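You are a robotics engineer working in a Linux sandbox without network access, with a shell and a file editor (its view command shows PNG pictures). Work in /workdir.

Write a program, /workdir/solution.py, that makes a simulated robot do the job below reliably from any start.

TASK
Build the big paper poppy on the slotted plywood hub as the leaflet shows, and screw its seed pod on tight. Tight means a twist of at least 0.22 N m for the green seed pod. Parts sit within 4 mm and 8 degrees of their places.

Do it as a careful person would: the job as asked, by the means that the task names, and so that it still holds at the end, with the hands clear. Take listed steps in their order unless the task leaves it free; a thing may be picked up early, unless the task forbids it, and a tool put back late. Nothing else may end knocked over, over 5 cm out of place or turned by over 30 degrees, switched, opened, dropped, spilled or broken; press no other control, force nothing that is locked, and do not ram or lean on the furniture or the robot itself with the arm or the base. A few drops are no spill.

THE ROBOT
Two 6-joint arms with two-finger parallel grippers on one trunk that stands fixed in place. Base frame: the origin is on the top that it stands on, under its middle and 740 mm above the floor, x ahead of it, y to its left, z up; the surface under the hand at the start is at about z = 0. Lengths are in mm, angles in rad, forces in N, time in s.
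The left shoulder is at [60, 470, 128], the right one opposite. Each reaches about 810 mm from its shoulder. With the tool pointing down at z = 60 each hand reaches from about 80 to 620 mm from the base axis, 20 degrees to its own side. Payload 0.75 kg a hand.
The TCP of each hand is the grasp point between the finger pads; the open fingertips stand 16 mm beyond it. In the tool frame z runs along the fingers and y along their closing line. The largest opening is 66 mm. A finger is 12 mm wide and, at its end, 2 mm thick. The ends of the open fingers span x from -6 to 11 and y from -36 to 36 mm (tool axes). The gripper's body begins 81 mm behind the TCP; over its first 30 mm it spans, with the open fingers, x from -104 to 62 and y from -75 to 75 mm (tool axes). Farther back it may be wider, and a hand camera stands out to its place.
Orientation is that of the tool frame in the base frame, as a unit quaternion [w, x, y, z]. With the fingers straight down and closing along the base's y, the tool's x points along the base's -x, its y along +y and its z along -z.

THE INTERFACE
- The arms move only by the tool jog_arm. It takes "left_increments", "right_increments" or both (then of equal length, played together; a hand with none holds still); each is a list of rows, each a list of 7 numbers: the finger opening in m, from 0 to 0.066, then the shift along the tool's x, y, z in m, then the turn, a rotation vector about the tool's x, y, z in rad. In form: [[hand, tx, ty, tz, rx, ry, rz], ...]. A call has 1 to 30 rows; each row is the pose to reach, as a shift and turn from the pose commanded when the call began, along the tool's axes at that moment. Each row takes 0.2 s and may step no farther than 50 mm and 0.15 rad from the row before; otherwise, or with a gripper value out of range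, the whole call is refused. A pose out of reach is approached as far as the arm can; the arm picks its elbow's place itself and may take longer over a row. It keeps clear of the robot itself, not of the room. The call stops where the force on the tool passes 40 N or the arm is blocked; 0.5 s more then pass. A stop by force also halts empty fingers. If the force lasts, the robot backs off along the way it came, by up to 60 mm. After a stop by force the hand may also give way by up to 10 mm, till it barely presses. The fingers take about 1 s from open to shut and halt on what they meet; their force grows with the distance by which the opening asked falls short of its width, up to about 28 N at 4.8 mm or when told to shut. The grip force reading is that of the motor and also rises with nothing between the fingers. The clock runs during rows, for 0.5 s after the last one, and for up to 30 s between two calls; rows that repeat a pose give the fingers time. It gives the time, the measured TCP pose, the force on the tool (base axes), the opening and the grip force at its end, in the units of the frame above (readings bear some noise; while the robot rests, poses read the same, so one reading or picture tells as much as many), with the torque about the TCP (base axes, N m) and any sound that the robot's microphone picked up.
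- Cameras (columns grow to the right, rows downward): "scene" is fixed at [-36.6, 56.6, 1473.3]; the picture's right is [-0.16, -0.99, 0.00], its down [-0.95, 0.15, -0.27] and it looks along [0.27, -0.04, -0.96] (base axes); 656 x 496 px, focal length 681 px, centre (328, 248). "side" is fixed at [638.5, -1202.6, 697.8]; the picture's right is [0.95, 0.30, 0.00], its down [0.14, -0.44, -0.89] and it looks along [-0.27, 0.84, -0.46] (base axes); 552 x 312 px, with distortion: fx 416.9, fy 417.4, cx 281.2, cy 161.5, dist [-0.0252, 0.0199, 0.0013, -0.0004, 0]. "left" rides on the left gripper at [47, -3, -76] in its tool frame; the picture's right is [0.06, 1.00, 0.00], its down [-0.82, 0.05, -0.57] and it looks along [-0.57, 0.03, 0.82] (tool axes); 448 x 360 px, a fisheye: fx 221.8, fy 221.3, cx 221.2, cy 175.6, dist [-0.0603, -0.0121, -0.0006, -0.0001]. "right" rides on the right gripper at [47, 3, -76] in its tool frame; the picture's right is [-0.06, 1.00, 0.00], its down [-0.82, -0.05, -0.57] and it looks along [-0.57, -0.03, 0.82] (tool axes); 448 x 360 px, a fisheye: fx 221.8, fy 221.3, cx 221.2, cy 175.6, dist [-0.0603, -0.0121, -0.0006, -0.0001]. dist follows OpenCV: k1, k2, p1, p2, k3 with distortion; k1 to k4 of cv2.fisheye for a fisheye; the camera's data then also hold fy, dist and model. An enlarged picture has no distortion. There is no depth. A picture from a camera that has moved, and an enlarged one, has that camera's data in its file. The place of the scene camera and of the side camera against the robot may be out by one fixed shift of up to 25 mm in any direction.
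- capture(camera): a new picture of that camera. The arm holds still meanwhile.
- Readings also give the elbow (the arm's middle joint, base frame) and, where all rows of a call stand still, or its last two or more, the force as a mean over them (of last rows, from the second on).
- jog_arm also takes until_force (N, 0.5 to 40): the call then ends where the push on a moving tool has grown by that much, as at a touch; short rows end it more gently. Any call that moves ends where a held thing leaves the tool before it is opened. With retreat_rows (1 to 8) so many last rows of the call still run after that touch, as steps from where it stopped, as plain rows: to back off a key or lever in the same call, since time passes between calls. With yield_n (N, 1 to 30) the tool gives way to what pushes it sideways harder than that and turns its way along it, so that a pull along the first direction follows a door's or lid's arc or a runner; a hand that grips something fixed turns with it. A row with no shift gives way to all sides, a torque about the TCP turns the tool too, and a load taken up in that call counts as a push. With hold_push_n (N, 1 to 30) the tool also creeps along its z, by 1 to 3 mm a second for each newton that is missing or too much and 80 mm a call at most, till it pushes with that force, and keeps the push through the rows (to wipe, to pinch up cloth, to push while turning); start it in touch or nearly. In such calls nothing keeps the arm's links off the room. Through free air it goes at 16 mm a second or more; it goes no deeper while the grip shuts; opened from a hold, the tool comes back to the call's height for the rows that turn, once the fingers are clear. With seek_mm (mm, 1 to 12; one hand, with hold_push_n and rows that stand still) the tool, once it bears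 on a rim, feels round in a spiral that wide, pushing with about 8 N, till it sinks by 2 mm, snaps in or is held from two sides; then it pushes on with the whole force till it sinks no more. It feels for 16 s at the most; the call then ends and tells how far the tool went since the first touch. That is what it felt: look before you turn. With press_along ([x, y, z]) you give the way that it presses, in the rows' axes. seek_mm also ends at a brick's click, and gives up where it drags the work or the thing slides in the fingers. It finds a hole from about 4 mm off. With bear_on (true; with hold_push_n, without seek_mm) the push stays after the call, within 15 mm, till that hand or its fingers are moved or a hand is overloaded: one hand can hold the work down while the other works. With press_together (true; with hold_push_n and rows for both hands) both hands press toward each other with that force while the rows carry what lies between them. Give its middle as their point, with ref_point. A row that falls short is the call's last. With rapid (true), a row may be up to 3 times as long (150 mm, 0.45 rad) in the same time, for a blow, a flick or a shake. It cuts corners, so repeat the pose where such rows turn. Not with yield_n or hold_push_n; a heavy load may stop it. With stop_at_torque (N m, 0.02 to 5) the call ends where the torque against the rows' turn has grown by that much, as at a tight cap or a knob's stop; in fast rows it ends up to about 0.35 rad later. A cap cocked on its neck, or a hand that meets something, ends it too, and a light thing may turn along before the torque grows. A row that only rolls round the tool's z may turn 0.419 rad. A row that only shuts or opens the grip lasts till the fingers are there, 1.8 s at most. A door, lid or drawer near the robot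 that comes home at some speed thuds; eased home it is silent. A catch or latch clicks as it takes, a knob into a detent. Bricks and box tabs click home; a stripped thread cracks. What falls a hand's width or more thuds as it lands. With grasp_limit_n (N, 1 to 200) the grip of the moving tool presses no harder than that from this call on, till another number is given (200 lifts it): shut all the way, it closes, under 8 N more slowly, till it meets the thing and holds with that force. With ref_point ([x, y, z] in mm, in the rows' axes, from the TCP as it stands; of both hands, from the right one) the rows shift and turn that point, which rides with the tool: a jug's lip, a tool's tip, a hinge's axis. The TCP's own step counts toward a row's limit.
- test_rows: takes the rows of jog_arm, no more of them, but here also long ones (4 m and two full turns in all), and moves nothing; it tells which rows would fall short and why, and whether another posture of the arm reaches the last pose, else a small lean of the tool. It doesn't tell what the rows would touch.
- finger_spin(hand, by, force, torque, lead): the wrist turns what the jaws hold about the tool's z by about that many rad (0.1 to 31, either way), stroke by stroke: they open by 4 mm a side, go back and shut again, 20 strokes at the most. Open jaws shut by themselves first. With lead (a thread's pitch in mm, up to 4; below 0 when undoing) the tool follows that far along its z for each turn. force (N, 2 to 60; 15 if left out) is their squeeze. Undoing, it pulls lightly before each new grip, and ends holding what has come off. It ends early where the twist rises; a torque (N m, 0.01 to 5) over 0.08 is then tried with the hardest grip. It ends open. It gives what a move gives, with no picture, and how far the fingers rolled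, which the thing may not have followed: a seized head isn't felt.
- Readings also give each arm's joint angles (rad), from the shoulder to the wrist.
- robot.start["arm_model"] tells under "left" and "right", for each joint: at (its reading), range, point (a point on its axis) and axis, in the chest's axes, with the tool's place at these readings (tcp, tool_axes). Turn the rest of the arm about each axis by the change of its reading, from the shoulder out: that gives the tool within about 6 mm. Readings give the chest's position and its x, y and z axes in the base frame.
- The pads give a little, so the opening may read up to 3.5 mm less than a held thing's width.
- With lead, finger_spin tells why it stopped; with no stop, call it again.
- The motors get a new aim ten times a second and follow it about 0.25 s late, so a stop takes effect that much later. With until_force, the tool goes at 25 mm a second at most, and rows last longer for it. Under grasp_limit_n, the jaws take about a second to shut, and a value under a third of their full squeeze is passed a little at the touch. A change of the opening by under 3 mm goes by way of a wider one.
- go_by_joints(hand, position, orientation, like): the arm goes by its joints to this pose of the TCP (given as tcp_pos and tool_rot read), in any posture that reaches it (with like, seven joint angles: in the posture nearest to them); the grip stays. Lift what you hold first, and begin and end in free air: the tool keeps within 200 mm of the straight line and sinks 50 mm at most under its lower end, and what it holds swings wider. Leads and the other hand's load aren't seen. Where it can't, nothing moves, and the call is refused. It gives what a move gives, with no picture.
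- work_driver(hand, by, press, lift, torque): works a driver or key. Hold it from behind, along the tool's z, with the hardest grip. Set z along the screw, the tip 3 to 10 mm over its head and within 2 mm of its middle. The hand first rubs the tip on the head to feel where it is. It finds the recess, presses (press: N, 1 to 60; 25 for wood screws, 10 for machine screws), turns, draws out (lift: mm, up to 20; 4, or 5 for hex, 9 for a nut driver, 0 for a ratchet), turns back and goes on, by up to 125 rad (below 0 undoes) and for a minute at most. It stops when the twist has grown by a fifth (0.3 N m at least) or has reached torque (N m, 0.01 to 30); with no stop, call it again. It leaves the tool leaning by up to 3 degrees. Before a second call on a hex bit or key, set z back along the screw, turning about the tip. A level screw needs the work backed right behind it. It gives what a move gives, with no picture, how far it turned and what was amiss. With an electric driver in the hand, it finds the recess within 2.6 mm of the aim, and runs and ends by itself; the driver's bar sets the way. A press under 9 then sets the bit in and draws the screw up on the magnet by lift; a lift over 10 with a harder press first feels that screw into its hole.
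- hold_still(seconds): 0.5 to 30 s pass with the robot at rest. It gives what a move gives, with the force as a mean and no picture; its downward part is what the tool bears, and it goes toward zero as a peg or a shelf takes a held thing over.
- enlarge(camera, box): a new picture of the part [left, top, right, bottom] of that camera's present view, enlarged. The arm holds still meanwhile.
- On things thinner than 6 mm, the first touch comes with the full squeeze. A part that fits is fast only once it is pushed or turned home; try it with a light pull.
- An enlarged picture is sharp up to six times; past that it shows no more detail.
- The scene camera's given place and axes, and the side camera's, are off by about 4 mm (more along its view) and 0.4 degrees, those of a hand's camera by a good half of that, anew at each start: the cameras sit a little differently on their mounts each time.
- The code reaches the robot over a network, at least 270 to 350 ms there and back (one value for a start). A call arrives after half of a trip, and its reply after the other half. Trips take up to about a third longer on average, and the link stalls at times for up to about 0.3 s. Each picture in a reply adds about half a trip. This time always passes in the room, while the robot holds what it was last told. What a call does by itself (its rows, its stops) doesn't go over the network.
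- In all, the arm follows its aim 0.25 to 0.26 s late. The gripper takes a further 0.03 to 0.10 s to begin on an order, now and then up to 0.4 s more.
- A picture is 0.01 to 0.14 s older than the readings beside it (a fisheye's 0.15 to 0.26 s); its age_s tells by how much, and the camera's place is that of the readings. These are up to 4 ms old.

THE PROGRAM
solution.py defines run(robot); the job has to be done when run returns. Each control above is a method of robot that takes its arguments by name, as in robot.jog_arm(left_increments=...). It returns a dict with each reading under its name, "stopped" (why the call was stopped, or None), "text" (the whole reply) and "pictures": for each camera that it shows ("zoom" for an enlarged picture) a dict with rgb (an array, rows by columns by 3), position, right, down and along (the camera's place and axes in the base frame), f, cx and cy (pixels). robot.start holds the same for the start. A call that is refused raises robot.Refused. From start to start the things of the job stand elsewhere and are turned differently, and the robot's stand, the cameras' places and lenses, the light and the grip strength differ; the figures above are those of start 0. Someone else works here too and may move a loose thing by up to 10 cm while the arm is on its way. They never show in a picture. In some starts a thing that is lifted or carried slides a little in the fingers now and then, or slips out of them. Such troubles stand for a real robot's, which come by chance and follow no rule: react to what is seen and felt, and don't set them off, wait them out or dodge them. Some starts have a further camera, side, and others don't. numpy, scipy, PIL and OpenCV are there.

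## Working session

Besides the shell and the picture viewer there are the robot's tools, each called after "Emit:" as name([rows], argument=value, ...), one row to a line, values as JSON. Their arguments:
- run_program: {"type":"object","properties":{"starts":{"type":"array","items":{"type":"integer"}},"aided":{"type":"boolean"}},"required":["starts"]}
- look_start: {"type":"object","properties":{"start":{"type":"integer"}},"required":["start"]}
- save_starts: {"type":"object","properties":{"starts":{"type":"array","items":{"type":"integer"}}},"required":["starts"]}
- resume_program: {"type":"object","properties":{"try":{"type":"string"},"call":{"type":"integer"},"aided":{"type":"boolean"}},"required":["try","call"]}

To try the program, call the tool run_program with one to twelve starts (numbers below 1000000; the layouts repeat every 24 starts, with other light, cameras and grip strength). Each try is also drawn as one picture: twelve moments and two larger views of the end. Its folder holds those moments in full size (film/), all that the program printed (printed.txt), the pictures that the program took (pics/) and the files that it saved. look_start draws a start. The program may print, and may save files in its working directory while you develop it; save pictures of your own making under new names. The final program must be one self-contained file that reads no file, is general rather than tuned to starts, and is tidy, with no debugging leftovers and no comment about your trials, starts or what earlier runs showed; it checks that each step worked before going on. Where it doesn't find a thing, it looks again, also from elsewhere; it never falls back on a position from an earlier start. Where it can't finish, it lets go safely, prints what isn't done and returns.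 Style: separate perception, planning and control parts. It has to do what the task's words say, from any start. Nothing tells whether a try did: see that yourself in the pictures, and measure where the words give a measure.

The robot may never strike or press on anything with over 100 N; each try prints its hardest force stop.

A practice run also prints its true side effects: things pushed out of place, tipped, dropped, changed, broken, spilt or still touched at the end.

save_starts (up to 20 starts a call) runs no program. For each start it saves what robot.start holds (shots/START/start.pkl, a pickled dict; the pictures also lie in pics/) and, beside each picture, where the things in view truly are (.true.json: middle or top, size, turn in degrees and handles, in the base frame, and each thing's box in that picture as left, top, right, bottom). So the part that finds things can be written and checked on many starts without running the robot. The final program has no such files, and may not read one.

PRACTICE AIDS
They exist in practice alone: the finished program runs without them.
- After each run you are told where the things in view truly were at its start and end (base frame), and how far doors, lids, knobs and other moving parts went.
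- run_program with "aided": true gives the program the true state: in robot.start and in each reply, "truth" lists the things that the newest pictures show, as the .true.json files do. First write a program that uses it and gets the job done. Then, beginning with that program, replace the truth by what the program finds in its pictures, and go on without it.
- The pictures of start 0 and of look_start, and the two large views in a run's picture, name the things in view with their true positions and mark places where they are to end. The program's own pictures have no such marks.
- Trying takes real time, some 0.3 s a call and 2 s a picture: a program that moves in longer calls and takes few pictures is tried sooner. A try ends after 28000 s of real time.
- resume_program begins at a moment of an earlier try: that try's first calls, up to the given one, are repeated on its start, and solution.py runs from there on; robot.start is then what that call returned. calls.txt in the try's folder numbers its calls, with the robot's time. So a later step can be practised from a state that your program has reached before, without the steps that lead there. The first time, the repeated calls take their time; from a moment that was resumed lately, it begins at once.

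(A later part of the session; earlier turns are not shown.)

```bash
cd /workdir/dev; cat src/20_vision.py src/24_search.py
```

```text
# ======================================================================================
# Perception: pictures, outlines of the parts, finding them, and the rig's calibration
# ======================================================================================

def camera_pose(picture):
    left, _, right = np.linalg.svd(np.c_[picture["right"], picture["down"], picture["along"]])
    return frame(left @ right, picture["position"])


class View:
    """A picture with the best estimate of its camera's pose; a hand's also has the arm's angles and tool."""

    def __init__(self, picture, pose, gains, angles=None, tool=None):
        self.rgb = cv2.GaussianBlur(np.asarray(picture["rgb"], np.float32), (0, 0), 0.6) * gains
        self.size = np.array(self.rgb.shape[1::-1])
        self.focal = np.array([picture["f"], picture.get("fy", picture["f"])], float)
        self.centre = np.array([picture["cx"], picture["cy"]], float) - 0.5
        self.fisheye = np.array(picture["dist"], float) if picture.get("model") == "fisheye" else None
        self.pose, self.angles, self.tool, self.glare = pose, angles, tool, 248 * gains[0]
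        self.covered = np.full(self.rgb.shape[:2], self.fisheye is not None, np.uint8)
        cv2.circle(self.covered, tuple(map(int, self.centre)), int(0.98 * self.focal[0]), 0, -1)

    def project(self, points):
        local = (np.asarray(points, float) - self.pose[:3, 3]) @ self.pose[:3, :3]
        if self.fisheye is None:
            return self.centre + self.focal * local[..., :2] / np.maximum(local[..., 2:], 1.0)
        radius = np.maximum(np.linalg.norm(local[..., :2], axis=-1, keepdims=True), 1e-9)
        angle = np.minimum(np.arctan2(radius, local[..., 2:]), 1.6)
        bent = angle * (1 + sum(k * angle ** (2 * n + 2) for n, k in enumerate(self.fisheye)))
        return self.centre + self.focal * local[..., :2] * bent / radius

    def scale(self, point):
        """Pixels per mm at a point."""
        return self.focal[0] / np.linalg.norm(point - self.pose[:3, 3])

    def colours(self, pixels, image=None):
        pixels = np.asarray(pixels, np.float32)
        return cv2.remap(self.rgb if image is None else image, pixels[..., 0], pixels[..., 1],
                         cv2.INTER_LINEAR, borderMode=cv2.BORDER_REPLICATE)

    def shows(self, pixels, covered=None):
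        inside = ((pixels >= 2) & (pixels <= self.size - 3)).all(-1)
        at = np.clip(np.rint(pixels), 0, self.size - 1).astype(int)
        return inside & ((self.covered if covered is None else covered)[at[..., 1], at[..., 0]] == 0)

    def paint(self, mask, points, convex=True, grow=0):
        """Fill the projected outline of some points into a mask."""
        pixels = np.clip(np.rint(self.project(points)), -8000, 8000).astype(np.int32)
        polygon = cv2.convexHull(pixels) if convex else pixels
        cv2.fillPoly(mask, [polygon], 1)
        if grow >= 1:
            cv2.polylines(mask, [polygon], True, 1, int(2 * grow) + 1)
        return mask

    def cover(self, points, convex=True, margin=1.0):
        """Note that something stands in the way here."""
        self.paint(self.covered, points, convex, margin * self.scale(np.mean(points, 0)))


# An outline is a set of marks on a part's edges. Each has a place, the edge's direction, a direction
# into the part, the feature that is higher inside than outside, and how exactly the shape is known.
Marks = namedtuple("Marks", "points along inward feature spread")
Fit = namedtuple("Fit", "pose share count firmness")
DARK, RED, WOOD, LIGHT, GREEN = range(5)


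def features(rgb):
    red, green, blue = rgb[..., 0], rgb[..., 1], rgb[..., 2]
    return np.stack([-np.maximum(red, green), red - green, red - blue, (red + green + blue) / 3,
                     np.clip(np.minimum(green - blue, 1.5 * green - 1.25 * red), 0, None)], -1)


def marks(points, along, inward, feature, spread, keep=slice(None)):
    count = len(points)
    whole = (points, np.broadcast_to(along, (count, 3)), np.broadcast_to(inward, (count, 3)),
             np.broadcast_to(feature, count), np.broadcast_to(spread, count))
    return Marks(*(column[keep] for column in whole))


def joined(parts):
    return Marks(*(np.concatenate(column) for column in zip(*parts)))


def placed(pose, mark):
    return mark._replace(points=carry(pose, mark.points), along=mark.along @ pose[:3, :3].T, inward=mark.inward @ pose[:3, :3].T)


def circle_marks(radius, height, feature, spread, count=48, hole=False, keep=None):
    points = circle(radius, height, count)
    outward = circle(1.0, 0.0, count)
    return marks(points, np.cross(UP, outward), outward if hole else -outward, feature, spread,
                 slice(None) if keep is None else keep(points, outward))


def inside_polygon(points, polygon):
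    a, b = polygon[:, None], np.roll(polygon, 1, 0)[:, None]
    spans = (a[..., 1] > points[:, 1]) != (b[..., 1] > points[:, 1])
    crossing = a[..., 0] + (points[:, 1] - a[..., 1]) * (b[..., 0] - a[..., 0]) / (b[..., 1] - a[..., 1] + 1e-12)
    return (spans & (points[:, 0] < crossing)).sum(0) % 2 == 1


def seen_from(eye, points):
    """Points as an eye sees them that looks at the frame's origin."""
    ahead = unit(-eye)
    right = unit(np.cross(ahead, (0.13, 0.99, 0.05) if abs(ahead[1]) < 0.8 else (0.99, 0.13, 0.05)))
    rays = points - eye
    return np.c_[rays @ right, rays @ np.cross(ahead, right)] / np.maximum(rays @ ahead, 1.0)[:, None]


def peg_marks(eye):
    """The silhouette of the peg, a box with rounded edges."""
    middle, half = np.array([0, 0, PEG_HEIGHT / 2]), np.r_[PEG_HALF, PEG_HEIGHT / 2] - PEG_BEVEL
    axes, parts = np.eye(3), []
    for run, one, two in ((0, 1, 2), (1, 0, 2), (2, 0, 1)):
        for first, second in ((1, 1), (1, -1), (-1, 1), (-1, -1)):
            foot = middle + first * half[one] * axes[one] + second * half[two] * axes[two]
            if (first * (eye - foot)[one] > 0) != (second * (eye - foot)[two] > 0):
                outward = unit(np.cross(axes[run], eye - foot))
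                outward *= np.sign(outward @ (first * axes[one] + second * axes[two]))
                steps = np.linspace(-0.88, 0.88, int(half[run] * 1.2)) * half[run]
                parts.append(marks(foot + PEG_BEVEL * outward + np.outer(steps, axes[run]),
                                   axes[run], -outward, DARK, 0.08))
    return joined(parts)


def petal_outline(kind):
    blade = BLADES[kind]
    along = np.r_[np.linspace(0.05, 0.19, 6), np.linspace(0.32, 0.97, 18)]
    edge, run = blade.side(along), unit(blade.side(along, 1))
    inward = unit((blade.spine(along) - edge) * (1.6, 1, 1.6))
    sides = [marks(edge * flip, run * flip, inward * flip, np.where(along < 0.25, DARK, RED), 0.45)
             for flip in ((1, 1, 1), (1, -1, 1))]
    across = np.linspace(0.03, 0.97, 24)
    rim = marks(blade.rim(across), unit(blade.rim(across, 1)), unit(blade.root - blade.rim(across)), RED, 2.0)
    paper = joined(sides + [rim])

    def outline(eye):
        peg = peg_marks(eye)
        corners = cv2.convexHull(seen_from(eye, PEG_CORNERS * (1.2, 1.15, 1)).astype(np.float32))[:, 0]
        clear_peg = ~inside_polygon(seen_from(eye, peg.points - peg.inward), seen_from(eye, blade.border))
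        clear_paper = ~inside_polygon(seen_from(eye, paper.points), corners)
        return joined([marks(*peg, clear_peg), marks(*paper, clear_paper)])
    return outline


def slot_marks(slot):
    steps, parts = np.linspace(-0.8, 0.8, 7), []
    for run, across in ((0, 1), (1, 0)):
        for sign in (1, -1):
            points = np.full((len(steps), 3), HUB_TOP - SLOT_FLOOR)
            points[:, run], points[:, across] = steps * SLOT_HALF[run], sign * SLOT_HALF[across]
            parts.append(marks(carry(slot, points), slot[:3, run], -sign * slot[:3, across], DARK, 0.06))
    return joined(parts)


def silhouette(eye, profile, feature, spread, count=72):
    """The outer edge of a round body, given by the radii at some heights."""
    rings = joined([circle_marks(radius, height, feature, spread, count) for radius, height in profile])
    return marks(*rings, cv2.convexHull(seen_from(eye, rings.points).astype(np.float32) * 1000, returnPoints=False)[:, 0])


def unhidden(eye, mark, fitted, own=None):
    """The marks, in the hub's frame, that neither the hub's post nor what is fitted to it stands in front of."""
    bodies = [(drum(BOSS_RADIUS, HUB_TOP, BOSS_TOP), True), (drum(STUD_RADIUS, BOSS_TOP, STUD_TOP, 12), True)] * (own not in ("ring", "pod", "post"))
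    for place in set(fitted) - {own}:
        kind, pose = RESTING[place]
        if kind in BLADES and own not in ("ring", "pod", "post"):
            bodies += [(carry(pose, PEG_CORNERS.clip((-9, -9, HUB_TOP - SLOT_FLOOR), 99)), True)]
            bodies += [(carry(pose, BLADES[kind].border * (1, 1.08, 1)), False)] * (kind == "small" or own not in SLOTS_FOR["small"])
        elif kind not in BLADES and own != "pod" and (kind, own) != ("ring", "post"):
            bodies += [(carry(pose, drum(RING_RADIUS + 2, 0, RING_TOP) if kind == "ring" else drum(POD_RADIUS, 0, POD_TOP)), True)]
    beside, hidden = seen_from(eye, mark.points - 0.7 * mark.inward), np.zeros(len(mark.points), bool)
    for points, convex in bodies:
        polygon = seen_from(eye, points)
        hidden |= inside_polygon(beside, cv2.convexHull(polygon.astype(np.float32))[:, 0] if convex else polygon)
    return marks(*mark, ~hidden)


def flower_outline(fitted):
    """The hub's slots and rim, and the pegs that stand in it."""
    slots = joined([slot_marks(slot) for slot in SLOTS])

    def outline(eye):
        def faces_eye(points, outward):
            return ((eye - points) * outward).sum(1) > 0
        rim = [circle_marks(HUB_RADIUS, HUB_TOP, WOOD, 0.25, 90, keep=lambda *ring: ~faces_eye(*ring)),
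               circle_marks(HUB_RADIUS, 0.2, WOOD, 0.4, 90, keep=faces_eye)]
        parts = [unhidden(eye, joined([slots] + rim), fitted)]
        for slot in set(fitted) & set(range(8)):
            petal = fitted_outline(slot, fitted)(carry(inverse(RESTING[slot][1]), eye))
            peg = marks(*petal._replace(spread=petal.spread + 0.35), np.abs(petal.points[:, :2]).max(1) < PEG_HALF[1] + 0.1)
            parts.append(placed(RESTING[slot][1], peg))
        return joined(parts)
    return outline


def resting_outline(kind, pose):
    """What shows of a part at rest in some pose: an upright petal has its foot in a socket or a slot."""
    def outline(eye):
        mark = OUTLINES[kind](eye)
        return marks(*mark, mark.points[:, 2] > HUB_TOP - SLOT_FLOOR + 1) if stands(kind, pose) else mark
    return outline


def fitted_outline(place, fitted):
    """What shows of a part in its place on the flower, in the part's own frame."""
    kind, pose = RESTING[place]

    def outline(eye):
        mark = placed(pose, resting_outline(kind, pose)(eye))
        return placed(inverse(pose), unhidden(carry(pose, eye), mark, fitted, place))
    return outline


def ring_outline(eye):
    def near_side(points, outward):
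        return (unit((eye - points) * (1, 1, 0)) * outward).sum(1) * np.linalg.norm(eye[:2]) > 0.2 * eye[2]
    return joined([circle_marks(RING_HOLE, RING_TOP, LIGHT, 0.1, 32, hole=True),
                   circle_marks(RING_CORE, RING_TOP, LIGHT, 0.15, 64),
                   circle_marks(RING_RADIUS, 0.0, DARK, 0.2, 90, keep=near_side)])


def pod_outline(eye):
    return silhouette(eye, POD_PROFILE, GREEN, 0.25)


def fingertip_outline(opening):
    front, back, outer, inner = np.array([(8.4, 0, 16), (-1.9, 0, 16), (12.0, 10, -4), (-8.7, 1.8, -4)]) + (0, opening / 2, 0)
    parts = [marks((first + np.outer(np.linspace(0.12, 0.9, count), last - first)) * flip,
                   unit(last - first) * flip, np.multiply(inward, flip), DARK, 0.15)
             for first, last, count, inward in ((front, outer, 12, (-1, 0, -0.3)), (front, back, 4, (0, 1, -0.3)),
                                                (back, inner, 12, (0, 1, 0)))
             for flip in ((1, 1, 1), (1, -1, 1))]
    return lambda eye: joined(parts)


OUTLINES = {"large": petal_outline("large"), "small": petal_outline("small"), "ring": ring_outline, "pod": pod_outline}


def edges_near(view, pose, outline, reach):
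    """Look along each mark's normal, up to reach mm either way, for the edge that belongs to it.

    Gives, for the marks in view, the edge's offset and the mark's spread in pixels, whether an edge
    was found at all, and how the offset changes with a nudge of the pose.
    """
    every = outline(carry(inverse(pose), view.pose[:3, 3]))
    mark = marks(*every, view.shows(view.project(carry(pose, every.points))))
    if len(mark.points) < 8:
        return None
    places = carry(pose, mark.points)
    pixels = view.project(places)
    slopes = np.stack([view.project(places + 0.1 * pose[:3, axis]) - pixels for axis in range(3)], -1) * 10
    along = unit(np.einsum("nij,nj->ni", slopes, mark.along))
    normal = along[:, ::-1] * (1, -1)
    normal *= np.where(np.einsum("ni,nij,nj->n", normal, slopes, mark.inward) > 0, -1, 1)[:, None]
    pull = np.einsum("ni,nij->nj", normal, slopes)
    scale = np.linalg.norm(pull, axis=1)
    spread = np.hypot(0.3, mark.spread * scale)
    step = np.maximum(np.maximum(reach * scale, 2.2 * spread), 3.0) / 12
    width = np.maximum(step, 0.8)
    offsets = np.arange(-12, 13) * step[:, None]
    drop = 0
    for aside in (-1.0, 0.0, 1.0):
        line = (pixels + aside * width[:, None] * along)[:, None] + offsets[..., None] * normal[:, None]
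        gap = (width[:, None] * normal)[:, None]
        change = features(view.colours(line - gap)) - features(view.colours(line + gap))
        drop = drop + np.take_along_axis(change, mark.feature[:, None, None], 2)[..., 0] / 3
    best = (drop * np.exp(-0.5 * (np.arange(-12, 13) / 11) ** 2))[:, 1:-1].argmax(1) + 1
    rows = np.arange(len(best))
    before, peak, after = drop[rows, best - 1], drop[rows, best], drop[rows, best + 1]
    fine = np.clip(0.5 * (after - before) / np.maximum(2 * peak - before - after, 1e-3), -1, 1)
    found = peak > np.where(mark.feature == LIGHT, 3.0, 7.0)
    return (best - 12 + fine) * step, spread, found, np.c_[np.cross(mark.points, pull), pull], scale


def align(view, outline, pose, doubt, reaches, anchor=None):
    """Pull an outline onto a picture's edges.

    doubt gives how far the true pose may lie from anchor: three turns and three shifts in the part's
    own axes, or the matrix that weighs them.
    """
    anchor = pose if anchor is None else anchor
    prior = np.diag(1 / np.square(doubt)) if np.ndim(doubt) == 1 else doubt
    for reach in reaches:
        edges = edges_near(view, pose, outline, reach)
        if edges is None:
            return Fit(pose, 0.0, 0, prior)
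        offset, spread, found, rates, scale = edges
        loose = np.hypot(spread, max(reach - reaches[-1], 0) * scale / 3)
        drift, step = difference(anchor, pose), np.zeros(6)
        for softness in (3.0, 2.0, 1.5, 1.5):
            weight = found / (1 + ((offset - rates @ step) / (softness * loose)) ** 2) ** 2 / loose ** 2
            firmness = rates.T @ (rates * weight[:, None]) + prior
            step = np.linalg.solve(firmness, rates.T @ (weight * offset) - prior @ drift)
        pose = pose @ nudge(step)
    agrees = found & (np.abs(offset - rates @ step) < 2.2 * spread)
    return Fit(pose, float(agrees.mean()), int(agrees.sum()), firmness)


# What a pixel shows ...
UNKNOWN, TABLE, PALE, CRIMSON, SCARLET, ORANGE, BLACK, LIME, BROWN = range(9)
# ... and how well that agrees with each shade that a part's figure is drawn in.
AGREEMENT = {name: np.array(row, np.float32) for name, row in {
    "large": (0, -1.5, -1.5, 1.0, 1.0, -0.3, 0, 0, 0),
    "small": (0, -1.5, -1.0, -0.3, 1.0, 1.0, 0, 0, 0),
    "black": (0, -1.5, -1.5, -0.2, -0.2, -0.5, 1.0, -1.0, 0),
    "wood": (0, -1.5, 1.0, 0, 0, 0, 0, 0, 0),
    "slot": (0, -3.0, -4.0, 0, 0, 0, 4.0, 0, 4.0),
    "anthers": (0, -1.0, 0, -1.0, -1.0, -0.5, 0.2, 0.5, 1.0),
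    "green": (0, -0.7, -0.3, -1.0, -1.0, -1.0, -0.3, 1.0, 0),
    "card": (0, -1.5, 0, 0, 0, 0, 0, 0, 0),
    "table": (0, 1.0, -0.5, 0, 0, 0, 0, 0, 0),
    "clear": (0, 1.0, 0.6, 0, 0, 0, -0.7, 0, 0),
    "halo": (0, 0.3, 0, -0.2, -0.2, -0.2, -0.2, -0.2, 0)}.items()}
SHADES = list(AGREEMENT)
TABLE_COLOUR = np.array([130.0, 168.0, 160.0])
PLAIN_COLOURS = np.float32([TABLE_COLOUR] * 3 + [(200, 40, 30)] * 3 + [(40, 40, 40), (150, 200, 90), TABLE_COLOUR])

Patch = namedtuple("Patch", "points shade convex")
Match = namedtuple("Match", "score pose clash")


def hue_saturation_value(rgb):
    hue, saturation, value = cv2.split(cv2.cvtColor(np.ascontiguousarray(rgb, np.float32) / 255, cv2.COLOR_RGB2HSV))
    return (hue + 60) % 360 - 60, saturation, value


def white_balance(picture):
    """The gains that give the table top its usual colour in a camera's pictures."""
    hue, saturation, value = hue_saturation_value(picture["rgb"])
    table = (hue > 125) & (hue < 215) & (saturation > 0.12) & (value > 0.2)
    return (TABLE_COLOUR / np.median(picture["rgb"][table], 0) if table.sum() > 200 else np.ones(3)).astype(np.float32)


def classify(rgb, glare, spot=0):
    """The material at each pixel; warm patches up to spot pixels wide that are darker than all round are brown."""
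    hue, saturation, value = hue_saturation_value(rgb)
    paper = (hue > -25) & (value > 0.3) & (((hue < 24) & (saturation > 0.45))
                                           | ((hue < 18) & (saturation > np.interp(hue, (8, 18), (0.22, 0.38))) & (value > 0.6))
                                           | ((hue < 45) & (saturation > 0.5) & (rgb[..., 0] > glare)))
    green = (hue > np.where(rgb[..., 0] < 0.7 * glare, 55, 66)) & (hue <= 125)
    warm = (hue > 20) & (hue < 66) & ~green & (saturation > 0.27)
    sunken = value < 0.8 * cv2.morphologyEx(value, cv2.MORPH_CLOSE, np.ones((spot, spot), np.uint8)) if spot else False
    rules = ((TABLE, (hue > 125) & (hue < 215) & (saturation > 0.11) & (value > 0.23)),
             (BROWN, warm & sunken & (value > 0.2)),
             (CRIMSON, paper & (hue < 5.5)), (SCARLET, paper & (hue < 9)), (ORANGE, paper),
             (LIME, green & (saturation > 0.15) & (value > 0.3)),
             (BROWN, warm & (value > 0.26) & (value < 0.5)),
             (BLACK, value < np.where(saturation < 0.2, 0.5, 0.41)))
    return np.select([mask for _, mask in rules], [material for material, _ in rules], PALE).astype(np.uint8)


def plain(view):
    """The view in flat colours, without shadows or grain for an outline to catch on."""
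    flat = copy.copy(view)
    flat.rgb = cv2.GaussianBlur(PLAIN_COLOURS[classify(view.rgb, view.glare)], (0, 0), 1.0)
    return flat


def petal_figure(kind):
    blade = BLADES[kind]
    return [Patch(blade.border, "black", False), Patch(blade.coloured, kind, False), Patch(PEG_CORNERS, "black", True)]


FIGURES = {"large": petal_figure("large"), "small": petal_figure("small"),
           "ring": [Patch(drum(RING_RADIUS, 0, 8), "anthers", True), Patch(circle(RING_CORE, RING_TOP), "black", True)],
           "pod": [Patch(np.concatenate([circle(*ring) for ring in POD_PROFILE]), "green", True)]}


def flower_figure(fitted):
    """The hub with what has been fitted to it."""
    figure = [Patch(drum(HUB_RADIUS, 0, HUB_TOP, 36), "wood", True)]
    figure += [Patch(carry(slot, rectangle(*SLOT_HALF, HUB_TOP - SLOT_FLOOR)), "slot", True) for slot in SLOTS]
    figure += [Patch(drum(BOSS_RADIUS, HUB_TOP, BOSS_TOP), "wood", True)]
    return figure + [patch._replace(points=carry(pose, patch.points))
                     for place, (kind, pose) in RESTING.items() if place in fitted for patch in FIGURES[kind]]


def leaflet_face(top=LEAFLET_HEIGHT, half=LEAFLET_HALF):
    return np.array([(z * np.tan(LEAFLET_LEAN), y, z) for y, z in ((half, 0), (half, top), (-half, top), (-half, 0))])


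class Chart:
    """A view redrawn as a map of the materials on a level plane; rows run along y and columns along x."""

    def __init__(self, view, low, high, height=10.0, pitch=2.0):
        self.eye, self.low, self.height, self.pitch = view.pose[:3, 3], np.array(low, float), height, pitch
        x, y = np.meshgrid(np.arange(low[0], high[0], pitch), np.arange(low[1], high[1], pitch))
        pixels = view.project(np.dstack([x, y, np.full_like(x, height, dtype=float)]))
        steep = np.hypot(x - self.eye[0], y - self.eye[1]) < 2 * (self.eye[2] - height)
        self.material = classify(view.colours(pixels), view.glare, int(28 / pitch)) * (view.shows(pixels) & steep)

    @classmethod
    def around(cls, view, point, radius, height=10.0):
        return cls(view, point[:2] - radius, point[:2] + radius, height)

    def cells(self, points):
        """Where points in space appear on the chart."""
        rays = points - self.eye
        reach = (self.height - self.eye[2]) / np.minimum(rays[:, 2:], -20.0)
        return (self.eye[:2] + reach * rays[:, :2] - self.low) / self.pitch

    def point(self, cell, height):
        """The point at some height that appears in a cell."""
        ray = np.r_[self.low + np.multiply(cell, self.pitch), self.height] - self.eye
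        return self.eye + ray * (height - self.eye[2]) / ray[2]

    def polygons(self, figure, pose):
        for patch in figure:
            corners = np.rint(self.cells(carry(pose, patch.points)) * 8).astype(np.int32)
            yield cv2.convexHull(corners)[:, 0] if patch.convex else corners

    def region(self, figure, pose, margin):
        mask = np.zeros_like(self.material)
        for polygon in self.polygons(figure, pose):
            cv2.fillPoly(mask, [polygon], 1, shift=3)
            cv2.polylines(mask, [polygon], True, 1, int(2 * margin / self.pitch), shift=3)
        return mask > 0

    def without(self, mask):
        """The chart with a region that is accounted for taken off."""
        rest = copy.copy(self)
        rest.material = self.material * ~mask
        return rest

    def less(self, figure, pose, margin=5.0):
        return self.without(self.region(figure, pose, margin))

    def match(self, figure, pose, reach):
        """Shift a figure by up to reach mm to where it agrees best; a score of 1 is full agreement."""
        polygons = list(self.polygons(figure, pose))
        halo, play = int(8 / self.pitch), int(reach / self.pitch)
        corner = np.concatenate(polygons).min(0) // 8 - halo
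        size = np.concatenate(polygons).max(0) // 8 + halo + 2 - corner
        drawing = np.full(size[::-1], 255, np.uint8)
        for polygon, patch in zip(polygons, figure):
            cv2.fillPoly(drawing, [(polygon - 8 * corner).astype(np.int32)], SHADES.index(patch.shade), shift=3)
        near = cv2.erode(drawing, cv2.getStructuringElement(cv2.MORPH_ELLIPSE, (2 * halo + 1,) * 2)) < 255
        drawing[near & (drawing == 255)] = SHADES.index("halo")
        window = cv2.warpAffine(self.material, np.c_[np.eye(2), play - corner], tuple(map(int, size + 2 * play)),
                                flags=cv2.INTER_NEAREST, borderValue=UNKNOWN)
        layers = [(AGREEMENT[SHADES[k]], (drawing == k).astype(np.float32)) for k in np.unique(drawing)[:-1]]
        full = sum(weights.max() * mask.sum() for weights, mask in layers)
        scores = sum(cv2.matchTemplate(weights[window], mask, cv2.TM_CCORR) for weights, mask in layers)
        ramp = np.abs(np.arange(-play, play + 1)) * 1e-6 * full
        _, top, _, (column, row) = cv2.minMaxLoc(scores - ramp - ramp[:, None])
        under = window[row:row + size[1], column:column + size[0]]
        clash = -sum((np.minimum(weights, 0)[under] * mask).sum() for weights, mask in layers)
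        nearness = (self.eye[2] - carry(pose, figure[0].points)[:, 2].mean()) / (self.eye[2] - self.height)
        return Match(top / full, shift(*(np.array([column, row]) - play) * self.pitch * nearness) @ pose, clash / full)

    def search(self, figure, poses, reach, turns=(0,)):
        """The best match among some poses, refined by small turns about the figure's middle."""
        best = max((self.match(figure, pose, reach) for pose in poses), key=lambda match: match.score)
        middle = shift(*carry(best.pose, figure[0].points.mean(0)))
        return max((self.match(figure, middle @ frame(rot_z(turn * DEG)) @ inverse(middle) @ best.pose, min(reach, 20 + reach / 10))
                    for turn in turns), key=lambda match: match.score)


def headings(point, span, step):
    return [frame(rot_z(yaw * DEG), point) for yaw in np.arange(-span / 2, span / 2, step)]


def search_leaflet(chart):
    front = rectangle(40, LEAFLET_HALF + 50) + (-40, 0, 0)
    figure = [Patch(np.r_[front, leaflet_face(120, LEAFLET_HALF + 50)], "table", True), Patch(leaflet_face(160), "card", True)]
    return chart.search(figure, headings((550, 0, 0), 60, 5), 300, range(-3, 4))


def board_figure(half):
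    return [Patch(rectangle(*half, BOARD_TOP), "wood", True)]


def search_boards(chart):
    """Both boards; either size is tried first, since petals may hide which is which."""
    tries = []
    for halves in (BOARD_HALVES, BOARD_HALVES[::-1]):
        rest, matches = chart, {}
        for half in halves:
            figure = [Patch(rectangle(half[0] + 15, half[1] + 15), "table", True)] + board_figure(half)
            matches[half] = rest.search(figure, headings((300, 0, 0), 180, 10), 600, range(-6, 7, 2))
            rest = rest.less(board_figure(half), matches[half].pose)
        tries.append(matches)
    best = max(tries, key=lambda matches: sum(match.score for match in matches.values()))
    return [Board(match.pose, half) for half, match in best.items() if match.score > 0.25]


def search_round(chart, kind, point, reach):
    """The ring or the pod."""
    surround = Patch(circle((RING_RADIUS if kind == "ring" else POD_RADIUS) + 10, 8), "clear", True)
    return chart.search([surround] + FIGURES[kind], [shift(*point[:2])], reach)


def search_flower(chart, fitted, point, reach):
    alike = all((slot in fitted) == ((slot + 2) % 8 in fitted) for slot in range(8))
    return chart.search(flower_figure(fitted), headings((*point[:2], 0), 90 if alike else 360, 7.5), reach, (-4, -2, 0, 2, 4))


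def search_petals(chart):
    """The kinds and matches of all petals on a chart, the plainest first."""
    found, tried = [], np.zeros_like(chart.material)
    for _ in range(16):
        paper = np.isin(chart.material, (CRIMSON, SCARLET, ORANGE)) & (tried == 0)
        _, depth, _, cell = cv2.minMaxLoc(cv2.distanceTransform(paper.astype(np.uint8), cv2.DIST_L2, 3))
        if depth * chart.pitch < 10:
            break
        matches = {}
        for kind, blade in BLADES.items():
            poses = [pose for yaw in np.arange(0, 360, 15) * DEG
                     for pose in (blade.lying(yaw), frame(rot_z(yaw) @ rot_y(SOCKET_PITCH), (0, 0, BOARD_TOP)))]
            middles = [carry(pose, blade.middle) for pose in poses]
            poses = [shift(*(chart.point(cell, middle[2]) - middle)) @ pose for pose, middle in zip(poses, middles)]
            matches[kind] = chart.search(FIGURES[kind], poses, 44, (-9, -6, -3, 0, 3, 6, 9))
        kind = max(matches, key=lambda kind: matches[kind].score * np.ptp(BLADES[kind].border[:, 1]))
        if matches[kind].score > 0.3:
            found.append((kind, matches[kind]))
            chart = chart.less(FIGURES[kind], matches[kind].pose)
        cv2.circle(tried, cell, int(depth), 1, -1)
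    return sorted(found, key=lambda item: -item[1].score)
```

```bash
cd /workdir/dev; cat hooks.py; cat dbg.py; cat study.py; cat lib.py; cat e13.py; cat lg.sh
```

```text
# ---------------------------------------------------------------- dev-only tracing
import traceback
_B=[None];_K=[0];_VIEWS=[]
def clock():
    return max(a.reply.get('clock',0) for a in _B[0].arms.values()) if _B[0] else 0
def fmt(x):
    if isinstance(x,Fit): return 'sh%.2f/%d'%(x.share,x.count)
    if isinstance(x,np.ndarray): return P(x) if x.shape==(4,4) else D(x) if x.shape==(6,) else str(x.round(1))
    if isinstance(x,(float,np.floating)): return '%.2f'%x
    return str(x)
_LOG=[]
def log(*a):
    with open('log.txt','a') as f: f.write('%4d '%clock()+' '.join(map(fmt,a))+'\n')
_TRUTH=[[]]
class Spy:
    def __init__(s,r,start=None): s._r=r;s.start=start or r.start;s.Refused=r.Refused;s.n=0
    def __getattr__(s,n):
        f=getattr(s._r,n)
        def g(**k):
            r=f(**k);s.n+=1
            if r.get('truth'): _TRUTH[0]=truth_things(r)
            extra=[l for l in r.get('text','').split('\n') if l and not l.startswith(('left_','right_','chest','clock','stops so far')) and 'joints allow' not in l and (not r.get('stopped') or r['stopped'] not in l)]
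            if n in('jog_arm','go_by_joints') and (r.get('stopped') or extra): log('   robot:',str(r.get('stopped'))[:130],' / '.join(extra)[:260])
            return r
        return g
def nearest_truth(kind,pose):
    c=[truth_pose(t) for t in _TRUTH[0] if kind in t['name'] and 'board' not in t['name']]
    if not c: return ''
    b=min(c,key=lambda q:distance(q,pose));return 'T'+P(b)
_refine=refine
_Q=[False]
def refine(view,outline,pose,doubt,reach):
    if _Q[0]: return _refine(view,outline,pose,doubt,reach)
    f=_refine(view,outline,pose,doubt,reach);_K[0]+=1;who=sys._getframe(1).f_code.co_name;who2=sys._getframe(2).f_code.co_name
    name='f%03d_%s'%(_K[0],who2 if who.startswith(('fit_petal','fit_supp')) else who)
    draw(view,name,[(outline,pose,(0,255,255)),(outline,f.pose,(255,0,255))]);log('   ',name,f,P(f.pose),'d',difference(pose,f.pose));return f
import sys
def wrap_method(cls,name,after=None,before=None):
    f=getattr(cls,name)
    def g(self,*a,**k):
        if before: before(self,*a,**k)
        r=f(self,*a,**k)
        if after: after(self,r,*a,**k)
        return r
    setattr(cls,name,g)
def mv(m): return 'None' if m is None else '%s %s %s->%s %s cost %.1f lean %.0f'%(m.side,m.part.kind,P(m.part.pose),m.place,P(m.goal),m.cost,np.degrees(np.arccos(-m.grasp.tool[2,2])))
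wrap_method(Planner,'next_move',lambda s,r:log('PLAN',mv(r)))
wrap_method(Planner,'onward',lambda s,r,m,g:log('  onward',None if r is None else (r.place,r.goal[:2,3].round()),'grip',difference(inverse(m.grasp.tool),g)))
wrap_method(Builder,'inspect',lambda s,r,a,p,*x:log('  inspected',P(p.pose),nearest_truth(p.kind,p.pose)))
wrap_method(Builder,'measure_seat',lambda s,r,a:log('  offset',r,'kin',s.offset(a)))
wrap_method(Builder,'measure_grip',lambda s,r,a:log('  grip',r,difference(inverse(s.move.grasp.tool),s.grip),nearest_truth(s.move.part.kind,a.pose@s.grip),P(a.pose@s.grip)))
wrap_method(Builder,'measure_pod',lambda s,r,a,h:log('  pod height',r,P(s.world.hub.pose),nearest_truth('pod',a.pose)))
wrap_method(Arm,'roll',lambda s,r,a,*x,**k:log('  roll',a,x,k,'stopped',r,'j6',s.angles[5],'Mz',s.moment[2],s.force,'z',s.pose[2,3]) if k or abs(a)<.3 else 0)
_sl=sight_loose
def dump(name,*things):
    class Pk(pickle.Pickler):
        def persistent_id(s,o): return o.__name__ if isinstance(o,type) and globals().get(o.__name__) is o and o.__name__ not in('Counter','Rotation') else None
    with open(name,'wb') as f: Pk(f).dump(things)
def sight_loose(view,world,part):
    v=copy.copy(view);v.rgb=v.rgb.astype(np.float16);_K[0]+=1;dump('loose%03d.pkl'%_K[0],v,world,part,_TRUTH[0])
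    return _sl(view,world,part)
_sh=sight_held
def sight_held(view,kind,grip,roughly):
    v=copy.copy(view);v.rgb=v.rgb.astype(np.float16);dump('held%03d.pkl'%_K[0],v,kind,grip,roughly,_TRUTH[0])
    _Q[0]=True;r=_sh(view,kind,grip,roughly);_Q[0]=False;_K[0]+=1
    draw(view,'f%03d_held'%_K[0],[(OUTLINES[kind],view.tool@grip,(0,255,255))]+([(OUTLINES[kind],view.tool@r,(255,0,255))] if r is not None else []))
    log('    f%03d_held'%_K[0],None if r is None else difference(grip,r));return r
_sf=sight_fitted
def sight_fitted(view,world,place,*a):
    r=_sf(view,world,place,*a);h=world.hub.pose@RESTING[place][1]
    if not a: log('  confirm',place,None if r is None else difference(h,r),nearest_truth(RESTING[place][0],h))
    return r
wrap_method(Builder,'let_go',lambda s,r,a:0,lambda s,a:log('  let go',s.offset(a) if s.move.place is not None else '',a.force))
wrap_method(Arm,'grip',lambda s,r,o:log('  gap',s.gap,s.reply[s.side+'_gripper_force']) if o==0 else 0)
wrap_method(Rig,'calibrate',lambda s,r,h:log('CAL',r[0],r[1],*[(s.joint_errors[x]/DEG).round(1).tolist() for x in SIDES],nearest_truth('hub',r[0])))
def _held(s,tag): 
    b=_B[0];log('  '+tag,b.offset(s) if b.grip is not None and b.move.place is not None else s.pose[:3,3],s.force)
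for _n in('sink','seek','bear_down'): wrap_method(Arm,_n,lambda s,r,*a,_n=_n,**k:_held(s,_n))
_ci=Arm.close_in
def close_in(self,goal,point,within,tries=5):
    ms=[];send=self.send
    def spy(c): send(c);ms.append((carry(self.pose,point)-carry(goal,point)).round(1).tolist())
    self.send=spy
    try: _ci(self,goal,point,within,tries)
    finally: del self.send
    log('  close_in',*ms)
Arm.close_in=close_in
_S=[0]
def _rev(s,r,view):
    _S[0]+=1;c=Chart(view,World.LOW,World.HIGH);parts=[s.hub]*(s.hub is not None)+s.loose
    items=[(s.figure(p),p.pose) for p in parts]+[(board_figure(b.half),b.pose) for b in s.boards]+([([Patch(leaflet_face(),'card',True)],s.leaflet)] if s.leaflet is not None else [])
    Image.fromarray(chart_image(c.material,c,items)).save('s%02d.png'%_S[0]);log('SURVEY',_S[0],'missing',s.missing(),'hub',s.hub.pose if s.hub else None)
wrap_method(World,'review',_rev)
def snapshot(b):
    robot=b.robot;holders=[b,b.eyes,*b.arms.values()]
    for h in holders: h.robot=None
    rep={s:a.reply for s,a in b.arms.items()}
    for a in b.arms.values(): a.reply={k:v for k,v in a.reply.items() if k!='pictures'}
    def plainify(o):
        if isinstance(o,(Builder,Rig,World,Planner,Eyes,Arm,Kinematics,Part,Board)): return None
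    import io
    class Pk(pickle.Pickler):
        def persistent_id(s,o): return o.__name__ if isinstance(o,type) and globals().get(o.__name__) is o and o.__name__ not in('Counter','Rotation') else None
    try:
        with open('state%04d.pkl'%(robot.n+_N0[0]),'wb') as f: Pk(f).dump((b,robot.start))
    except Exception as e: log('snapshot failed',e)
    for h in holders: h.robot=robot
    log('STEP call',robot.n+_N0[0],'fitted',sorted(map(str,b.world.fitted)))
def restore(path):
    class Up(pickle.Unpickler):
        def persistent_load(s,n): return globals()[n]
    return Up(open(path,'rb')).load()
_N0=[0]
_SB=[0]
def _limit(b):
    _SB[0]+=1
    if _SB[0]>=5 and not RESUME or _SB[0]>=8: b.recover_limit=True
wrap_method(Builder,'recover',lambda s,r:_limit(s))
def _before(b):
    snapshot(b)
    if getattr(b,'recover_limit',0) and not RESUME or clock()>1900: raise RuntimeError('dev limit')
wrap_method(Builder,'step',None,_before)
_print=print
def print(*a): _print('%d'%clock(),*a);log('PRINT',*a)
RESUME=None
def run(robot):
    try:
        if RESUME:
            b,start=restore(RESUME);spy=Spy(robot,start);_N0[0]=int(RESUME[-8:-4]);_B[0]=b
            for h in [b,b.eyes,*b.arms.values()]: h.robot=spy
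            b.work()
        else:
            b=Builder(Spy(robot));_B[0]=b;b.build()
        print(b.report())
    except Exception:
        print(traceback.format_exc()[-700:] if 'dev limit' not in traceback.format_exc()[-40:] else 'dev limit')

# ---------------------------------------------------------------- dev-only hooks
import pickle, time, os
from PIL import Image
np.set_printoptions(precision=2, suppress=True, linewidth=200)
_N = [0]
def draw(view, name, items=()):
    k = 2 if view.size[0] < 500 else 1
    im = np.clip(view.rgb, 0, 255).astype('u1').copy()
    edge = cv2.morphologyEx(view.covered, cv2.MORPH_GRADIENT, np.ones((2, 2))) > 0
    im[edge] = (0, 120, 255)
    im = cv2.resize(im, None, fx=k, fy=k, interpolation=cv2.INTER_CUBIC)
    for outline, pose, col in items:
        m = outline(carry(inverse(pose), view.pose[:3, 3])); u = view.project(carry(pose, m.points))
        for p in ((u[view.shows(u)] + .5) * k - .5): cv2.circle(im, (int(p[0] * 8), int(p[1] * 8)), 10, col, -1, cv2.LINE_AA, 3)
    Image.fromarray(im).save(f'{name}.jpg', quality=88)
def P(pose):
    return '[%.1f %.1f %.1f | yaw %.1f tilt %.1f]' % (*pose[:3, 3], heading(pose) / DEG, tilt(pose) / DEG)
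def D(d): return '(%.1f %.1f %.1f deg, %.2f %.2f %.2f mm)' % (*(d[:3] / DEG), *d[3:])
def truth_things(reply):
    t = reply.get('truth'); return (t['things'] if isinstance(t, dict) else t) if t else []
def truth_pose(t):
    n = t['name']; c = np.array(t['centre']); yaw = t['yaw'] * DEG
    if 'petal' in n and 'board' not in n:
        off = (52.5, 0, 28.5) if 'large' in n else (42.5, 0, 44.5)
        return frame(rot_z(yaw) @ rot_y(t['tilt'] * DEG), c) @ shift(*(-np.array(off)))
    return frame(rot_z(yaw), c - (0, 0, t['size'][2] / 2))
CH_COL=np.array([(90,90,120),(60,150,140),(240,230,200),(200,0,40),(255,60,0),(255,150,0),(0,0,0),(120,255,0),(130,90,30)],'u1')
def chart_image(material,chart,items):
    im=CH_COL[material].copy()
    for fig,pose in items:
        for p in chart.polygons(fig,pose): cv2.polylines(im,[p],True,(255,0,255),1,shift=3)
    return np.ascontiguousarray(im.transpose(1,0,2)[::-1,::-1])
exec(open('/workdir/dev/lib.py').read())
import sys
T=pickle.load(open('truth.pkl','rb'))
st=pickle.load(open('/workdir/shots/0/start.pkl','rb'));rig=Rig(st)
def world_of(n):
    w=World()
    for t in T[n]:
        nm=t['name'];p=truth_pose(t)
        if 'hub' in nm: w.hub=Part('hub',p)
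        elif 'board' in nm: w.boards.append(Board(p,(t['size'][0]/2,t['size'][1]/2)))
        elif 'petal' in nm: w.loose.append(Part(nm.split()[0],p))
        elif nm=='leaflet': w.leaflet=p@frame(rot_z(np.pi/2))@shift(-82,0,0)
        elif 'ring' in nm or 'pod' in nm: w.loose.append(Part(nm.split()[-1],shift(*p[:3,3])))
    g=np.zeros((800,450),bool);g[60:740,30:420]=True;g[:160,300:]=False;w.ground=g
    if w.leaflet is None: w.leaflet=shift(530,0,0)
    return w
def picture(w,pl):
    im=np.full((330,560,3),255,'u1')
    def dots(pts,col):
        for x,y,z in pts:
            u,v=int(280-y/2.5),int(290-x/2.5)
            if 0<=u<559 and 0<=v<329: im[v:v+2,u:u+2]=col
    dots(fixture_cloud(w),(190,190,190))
    for p in w.loose+[w.hub]: dots(carry(p.pose,pl.cloud(p)),dict(large=(200,0,0),small=(255,150,0),ring=(0,0,0),pod=(0,180,0),hub=(120,80,0))[p.kind])
    if pl.site is not None: dots(carry(pl.site,flower_cloud(range(8))[::3]),(0,100,255))
    return im
if __name__=='__main__':
  for n in map(int,sys.argv[1:]):
    rs=np.random.RandomState(n);w=world_of(n%24);pl=Planner(rig,w);log=[];tm=[];h0=w.hub.pose[:2,3].copy()
    for k in range(30):
        if not w.open_places(): break
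        if n>=24 and k==(n//24*3+n)%9:
            for _ in range(200):
                p=rs.choice(w.loose+[w.hub]);q=shift(*rs.uniform(-75,75,2))@p.pose
                if p.kind in BLADES: q=shift(*q[:2,3])@BLADES[p.kind].lying(heading(q)+rs.uniform(-.5,.5))
                c=carry(q,pl.cloud(p))
                if plan_gap(c,pl.space(p).points)>8 and min(np.linalg.norm(q[:2,3]-a.shoulder[:2]) for a in rig.arms.values())<600 and c[:,0].min()>-40: p.pose=q;log.append('['+p.kind+']');break
        t0=time.time();m=pl.next_move();tm.append(time.time()-t0)
        if k==0: Image.fromarray(picture(w,pl)).save(f'/tmp/pl{n}.png')
        if m is None: log.append('STUCK');Image.fromarray(picture(w,pl)).save(f'/tmp/stuck{n}.png');break
        if m.place is None: m.part.pose=shift(*rs.normal(0,2,2))@m.goal;log.append('%s:%s>(%d,%d)%.1f'%(m.side[0],m.part.kind[0],*m.goal[:2,3],m.cost))
        else: w.hub.pose=shift(*rs.normal(0,1.5,2))@w.hub.pose@frame(rot_z(rs.normal(0,.015)));w.fitted.add(m.place);w.loose.remove(m.part);log.append(m.side[0].upper()+str(m.place)[0]+('(%.1f)'%m.cost if m.cost>1 else ''))
    print(n,len(log),'t%.0f/%.0f'%(max(tm),sum(tm)),' '.join(log),flush=True)
import glob
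for _f in sorted(glob.glob('/workdir/dev/src/*.py'))+['/workdir/dev/dbg.py']:
    exec(compile(open(_f).read(),_f,'exec'))
import json
def restore(path):
    class Up(pickle.Unpickler):
        def persistent_load(s,n): return globals()[n]
    return Up(open(path,'rb')).load()
def load_pic(path):
    p=json.load(open(path[:-4]+'.json'));p['rgb']=np.array(Image.open(path).convert('RGB'));return p

def run(robot):
    b,start=restore(RESUME);spy=Spy(robot,start);_B[0]=b
    for h in [b,b.eyes,*b.arms.values()]: h.robot=spy
    b.survey();arm=b.arms['left']
    part=min(b.world.loose,key=lambda p:np.linalg.norm(p.pose[:2,3]-(85,355)))
    for along,ang,F in ((0.4,20,4),(0.4,20,7),(0.4,130,4),(0.4,-40,5),(0.4,130,7),(0.4,20,5)):
      try:
        b.inspect(arm,part);p0=part.pose.copy();print('at',P(p0))
        bl=BLADES['large'];tool=part.pose@frame(rot_y(-bl.rest_pitch)@DOWN,bl.spine(along))@shift(-PAD_X,0,-FINGER_TIP)
        arm.grip(0);b.hover(arm,tool);b.come_down(arm,shift(z=2)@tool,8,(PAD_X,0,FINGER_TIP))
        step=rot_z(heading(p0)+ang*DEG)[:,0]*30
        print('  start',ang,F,arm.pose[:3,3],arm.force)
        way,count=step@arm.pose[:3,:3]/1000,15
        rows=[np.r_[0,way*max(k,0)/count,0,0,0] for k in range(-8,count+1)]
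        arm.jog(rows,hold_push_n=F,press_along=(-arm.pose[2,:3]).tolist())
        print('  end',arm.pose[:3,3],arm.force,arm.reply['stopped'],[l for l in arm.reply['text'].split('\n') if 'push' in l or 'press' in l])
        arm.relax();arm.rise(HOVER,8)
      except Setback as e: print(e);arm.rise(HOVER,8)
    b.inspect(arm,part);print('at',P(part.pose))
#!/bin/bash
# lg.sh run from to [all]
f=/workdir/runs/$1/log.txt
sed -E 's/(left|right) joints allow a turn about the tool.s z of: \[[^]]*\]( \/ )?//g; s/stops so far: [0-9]+, the hardest at [0-9]+ N( \/ )?//' $f | grep -vE "robot: None *$" | awk -v a=${2:-0} -v b=${3:-99999} '$1>=a && $1<=b' | { if [ -n "$4" ]; then cat; else grep -v " f[0-9][0-9][0-9]_"; fi; } | cut -c1-200
```

```bash
cd /workdir; python3 -c "
from PIL import Image
a=Image.open('shots/0/pics/'+[f for f in __import__('os').listdir('shots/0/pics') if f.endswith('side.png')][0]) if any(f.endswith('side.png') for f in __import__('os').listdir('shots/0/pics')) else Image.open('start0/pics/000_side.png')
a.resize((1104,624),Image.BICUBIC).save('v/out.png')"; ls runs/037_start18 | head -20; ls runs/037_start18/film; grep -E "PLAN.*hub|pod height" runs/037_start18/log.txt | cut -c1-200
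```

```text
calls.txt
f001_sight_flower.jpg
f002_sight_flower.jpg
f003_sight_flower.jpg
f004_sight_flower.jpg
f005_sight_flower.jpg
f006_sight_flower.jpg
f007_sight_flower.jpg
f008_sight_flower.jpg
f010_sight_loose.jpg
f011_sight_loose.jpg
f012_sight_loose.jpg
f013_pick_up.jpg
f014_held.jpg
f015_held.jpg
f017_sight_loose.jpg
f018_sight_loose.jpg
f019_sight_loose.jpg
f020_pick_up.jpg
f021_held.jpg
00_0s.png
01_56s.png
02_110s.png
03_177s.png
04_267s.png
05_394s.png
06_577s.png
07_653s.png
08_765s.png
09_907s.png
10_1049s.png
11_1248s.png
 204 PLAN right hub [402.1 -91.8 0.0 | yaw 38.8 tilt 0.0]->None [196.8 -47.1 0.0 | yaw 38.8 tilt 0.0] cost 0.1 lean 0
 212 PLAN right hub [402.8 -90.8 -0.5 | yaw 38.9 tilt 0.0]->None [196.8 -47.1 0.0 | yaw 38.8 tilt 0.0] cost 0.1 lean 0
1010   pod height 8.29 [198.3 -52.8 -2.1 | yaw 41.3 tilt 0.0] T[202.0 -52.0 58.0 | yaw -147.0 tilt 0.0]
1033   pod height 6.30 [198.0 -54.7 -1.9 | yaw 41.3 tilt 0.0] T[201.0 -54.0 57.0 | yaw -101.0 tilt 0.0]
1053   pod height 5.28 [197.9 -58.2 -1.9 | yaw 40.7 tilt 0.0] T[201.0 -57.0 55.0 | yaw -56.0 tilt 0.0]
1071   pod height 4.06 [197.1 -62.2 -2.0 | yaw 41.0 tilt 0.0] T[200.0 -61.0 54.0 | yaw -10.0 tilt 0.0]
1088   pod height 2.91 [197.2 -63.8 -2.0 | yaw 41.1 tilt 0.0] T[200.0 -63.0 53.0 | yaw 35.0 tilt 0.0]
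1106   pod height 1.94 [197.5 -65.0 -2.0 | yaw 41.3 tilt 0.0] T[200.0 -64.0 52.0 | yaw 82.0 tilt 0.0]
1132   pod height 0.80 [197.6 -65.5 -1.8 | yaw 41.1 tilt 0.0] T[201.0 -64.0 51.0 | yaw 128.0 tilt 0.0]
1166   pod height -0.21 [198.0 -66.2 -2.0 | yaw 42.4 tilt 0.0] T[201.0 -65.0 50.0 | yaw -153.0 tilt 0.0]
1189   pod height -0.01 [198.3 -71.1 -1.9 | yaw 46.4 tilt 0.0] T[201.0 -70.0 50.0 | yaw -153.0 tilt 0.0]
1216   pod height 0.09 [195.3 -70.7 -1.5 | yaw 50.6 tilt 0.0] T[198.0 -69.0 50.0 | yaw -152.0 tilt 0.0]
1233   pod height -0.11 [195.6 -73.6 -1.7 | yaw 55.5 tilt 0.0] T[198.0 -72.0 50.0 | yaw -147.0 tilt 0.0]
```

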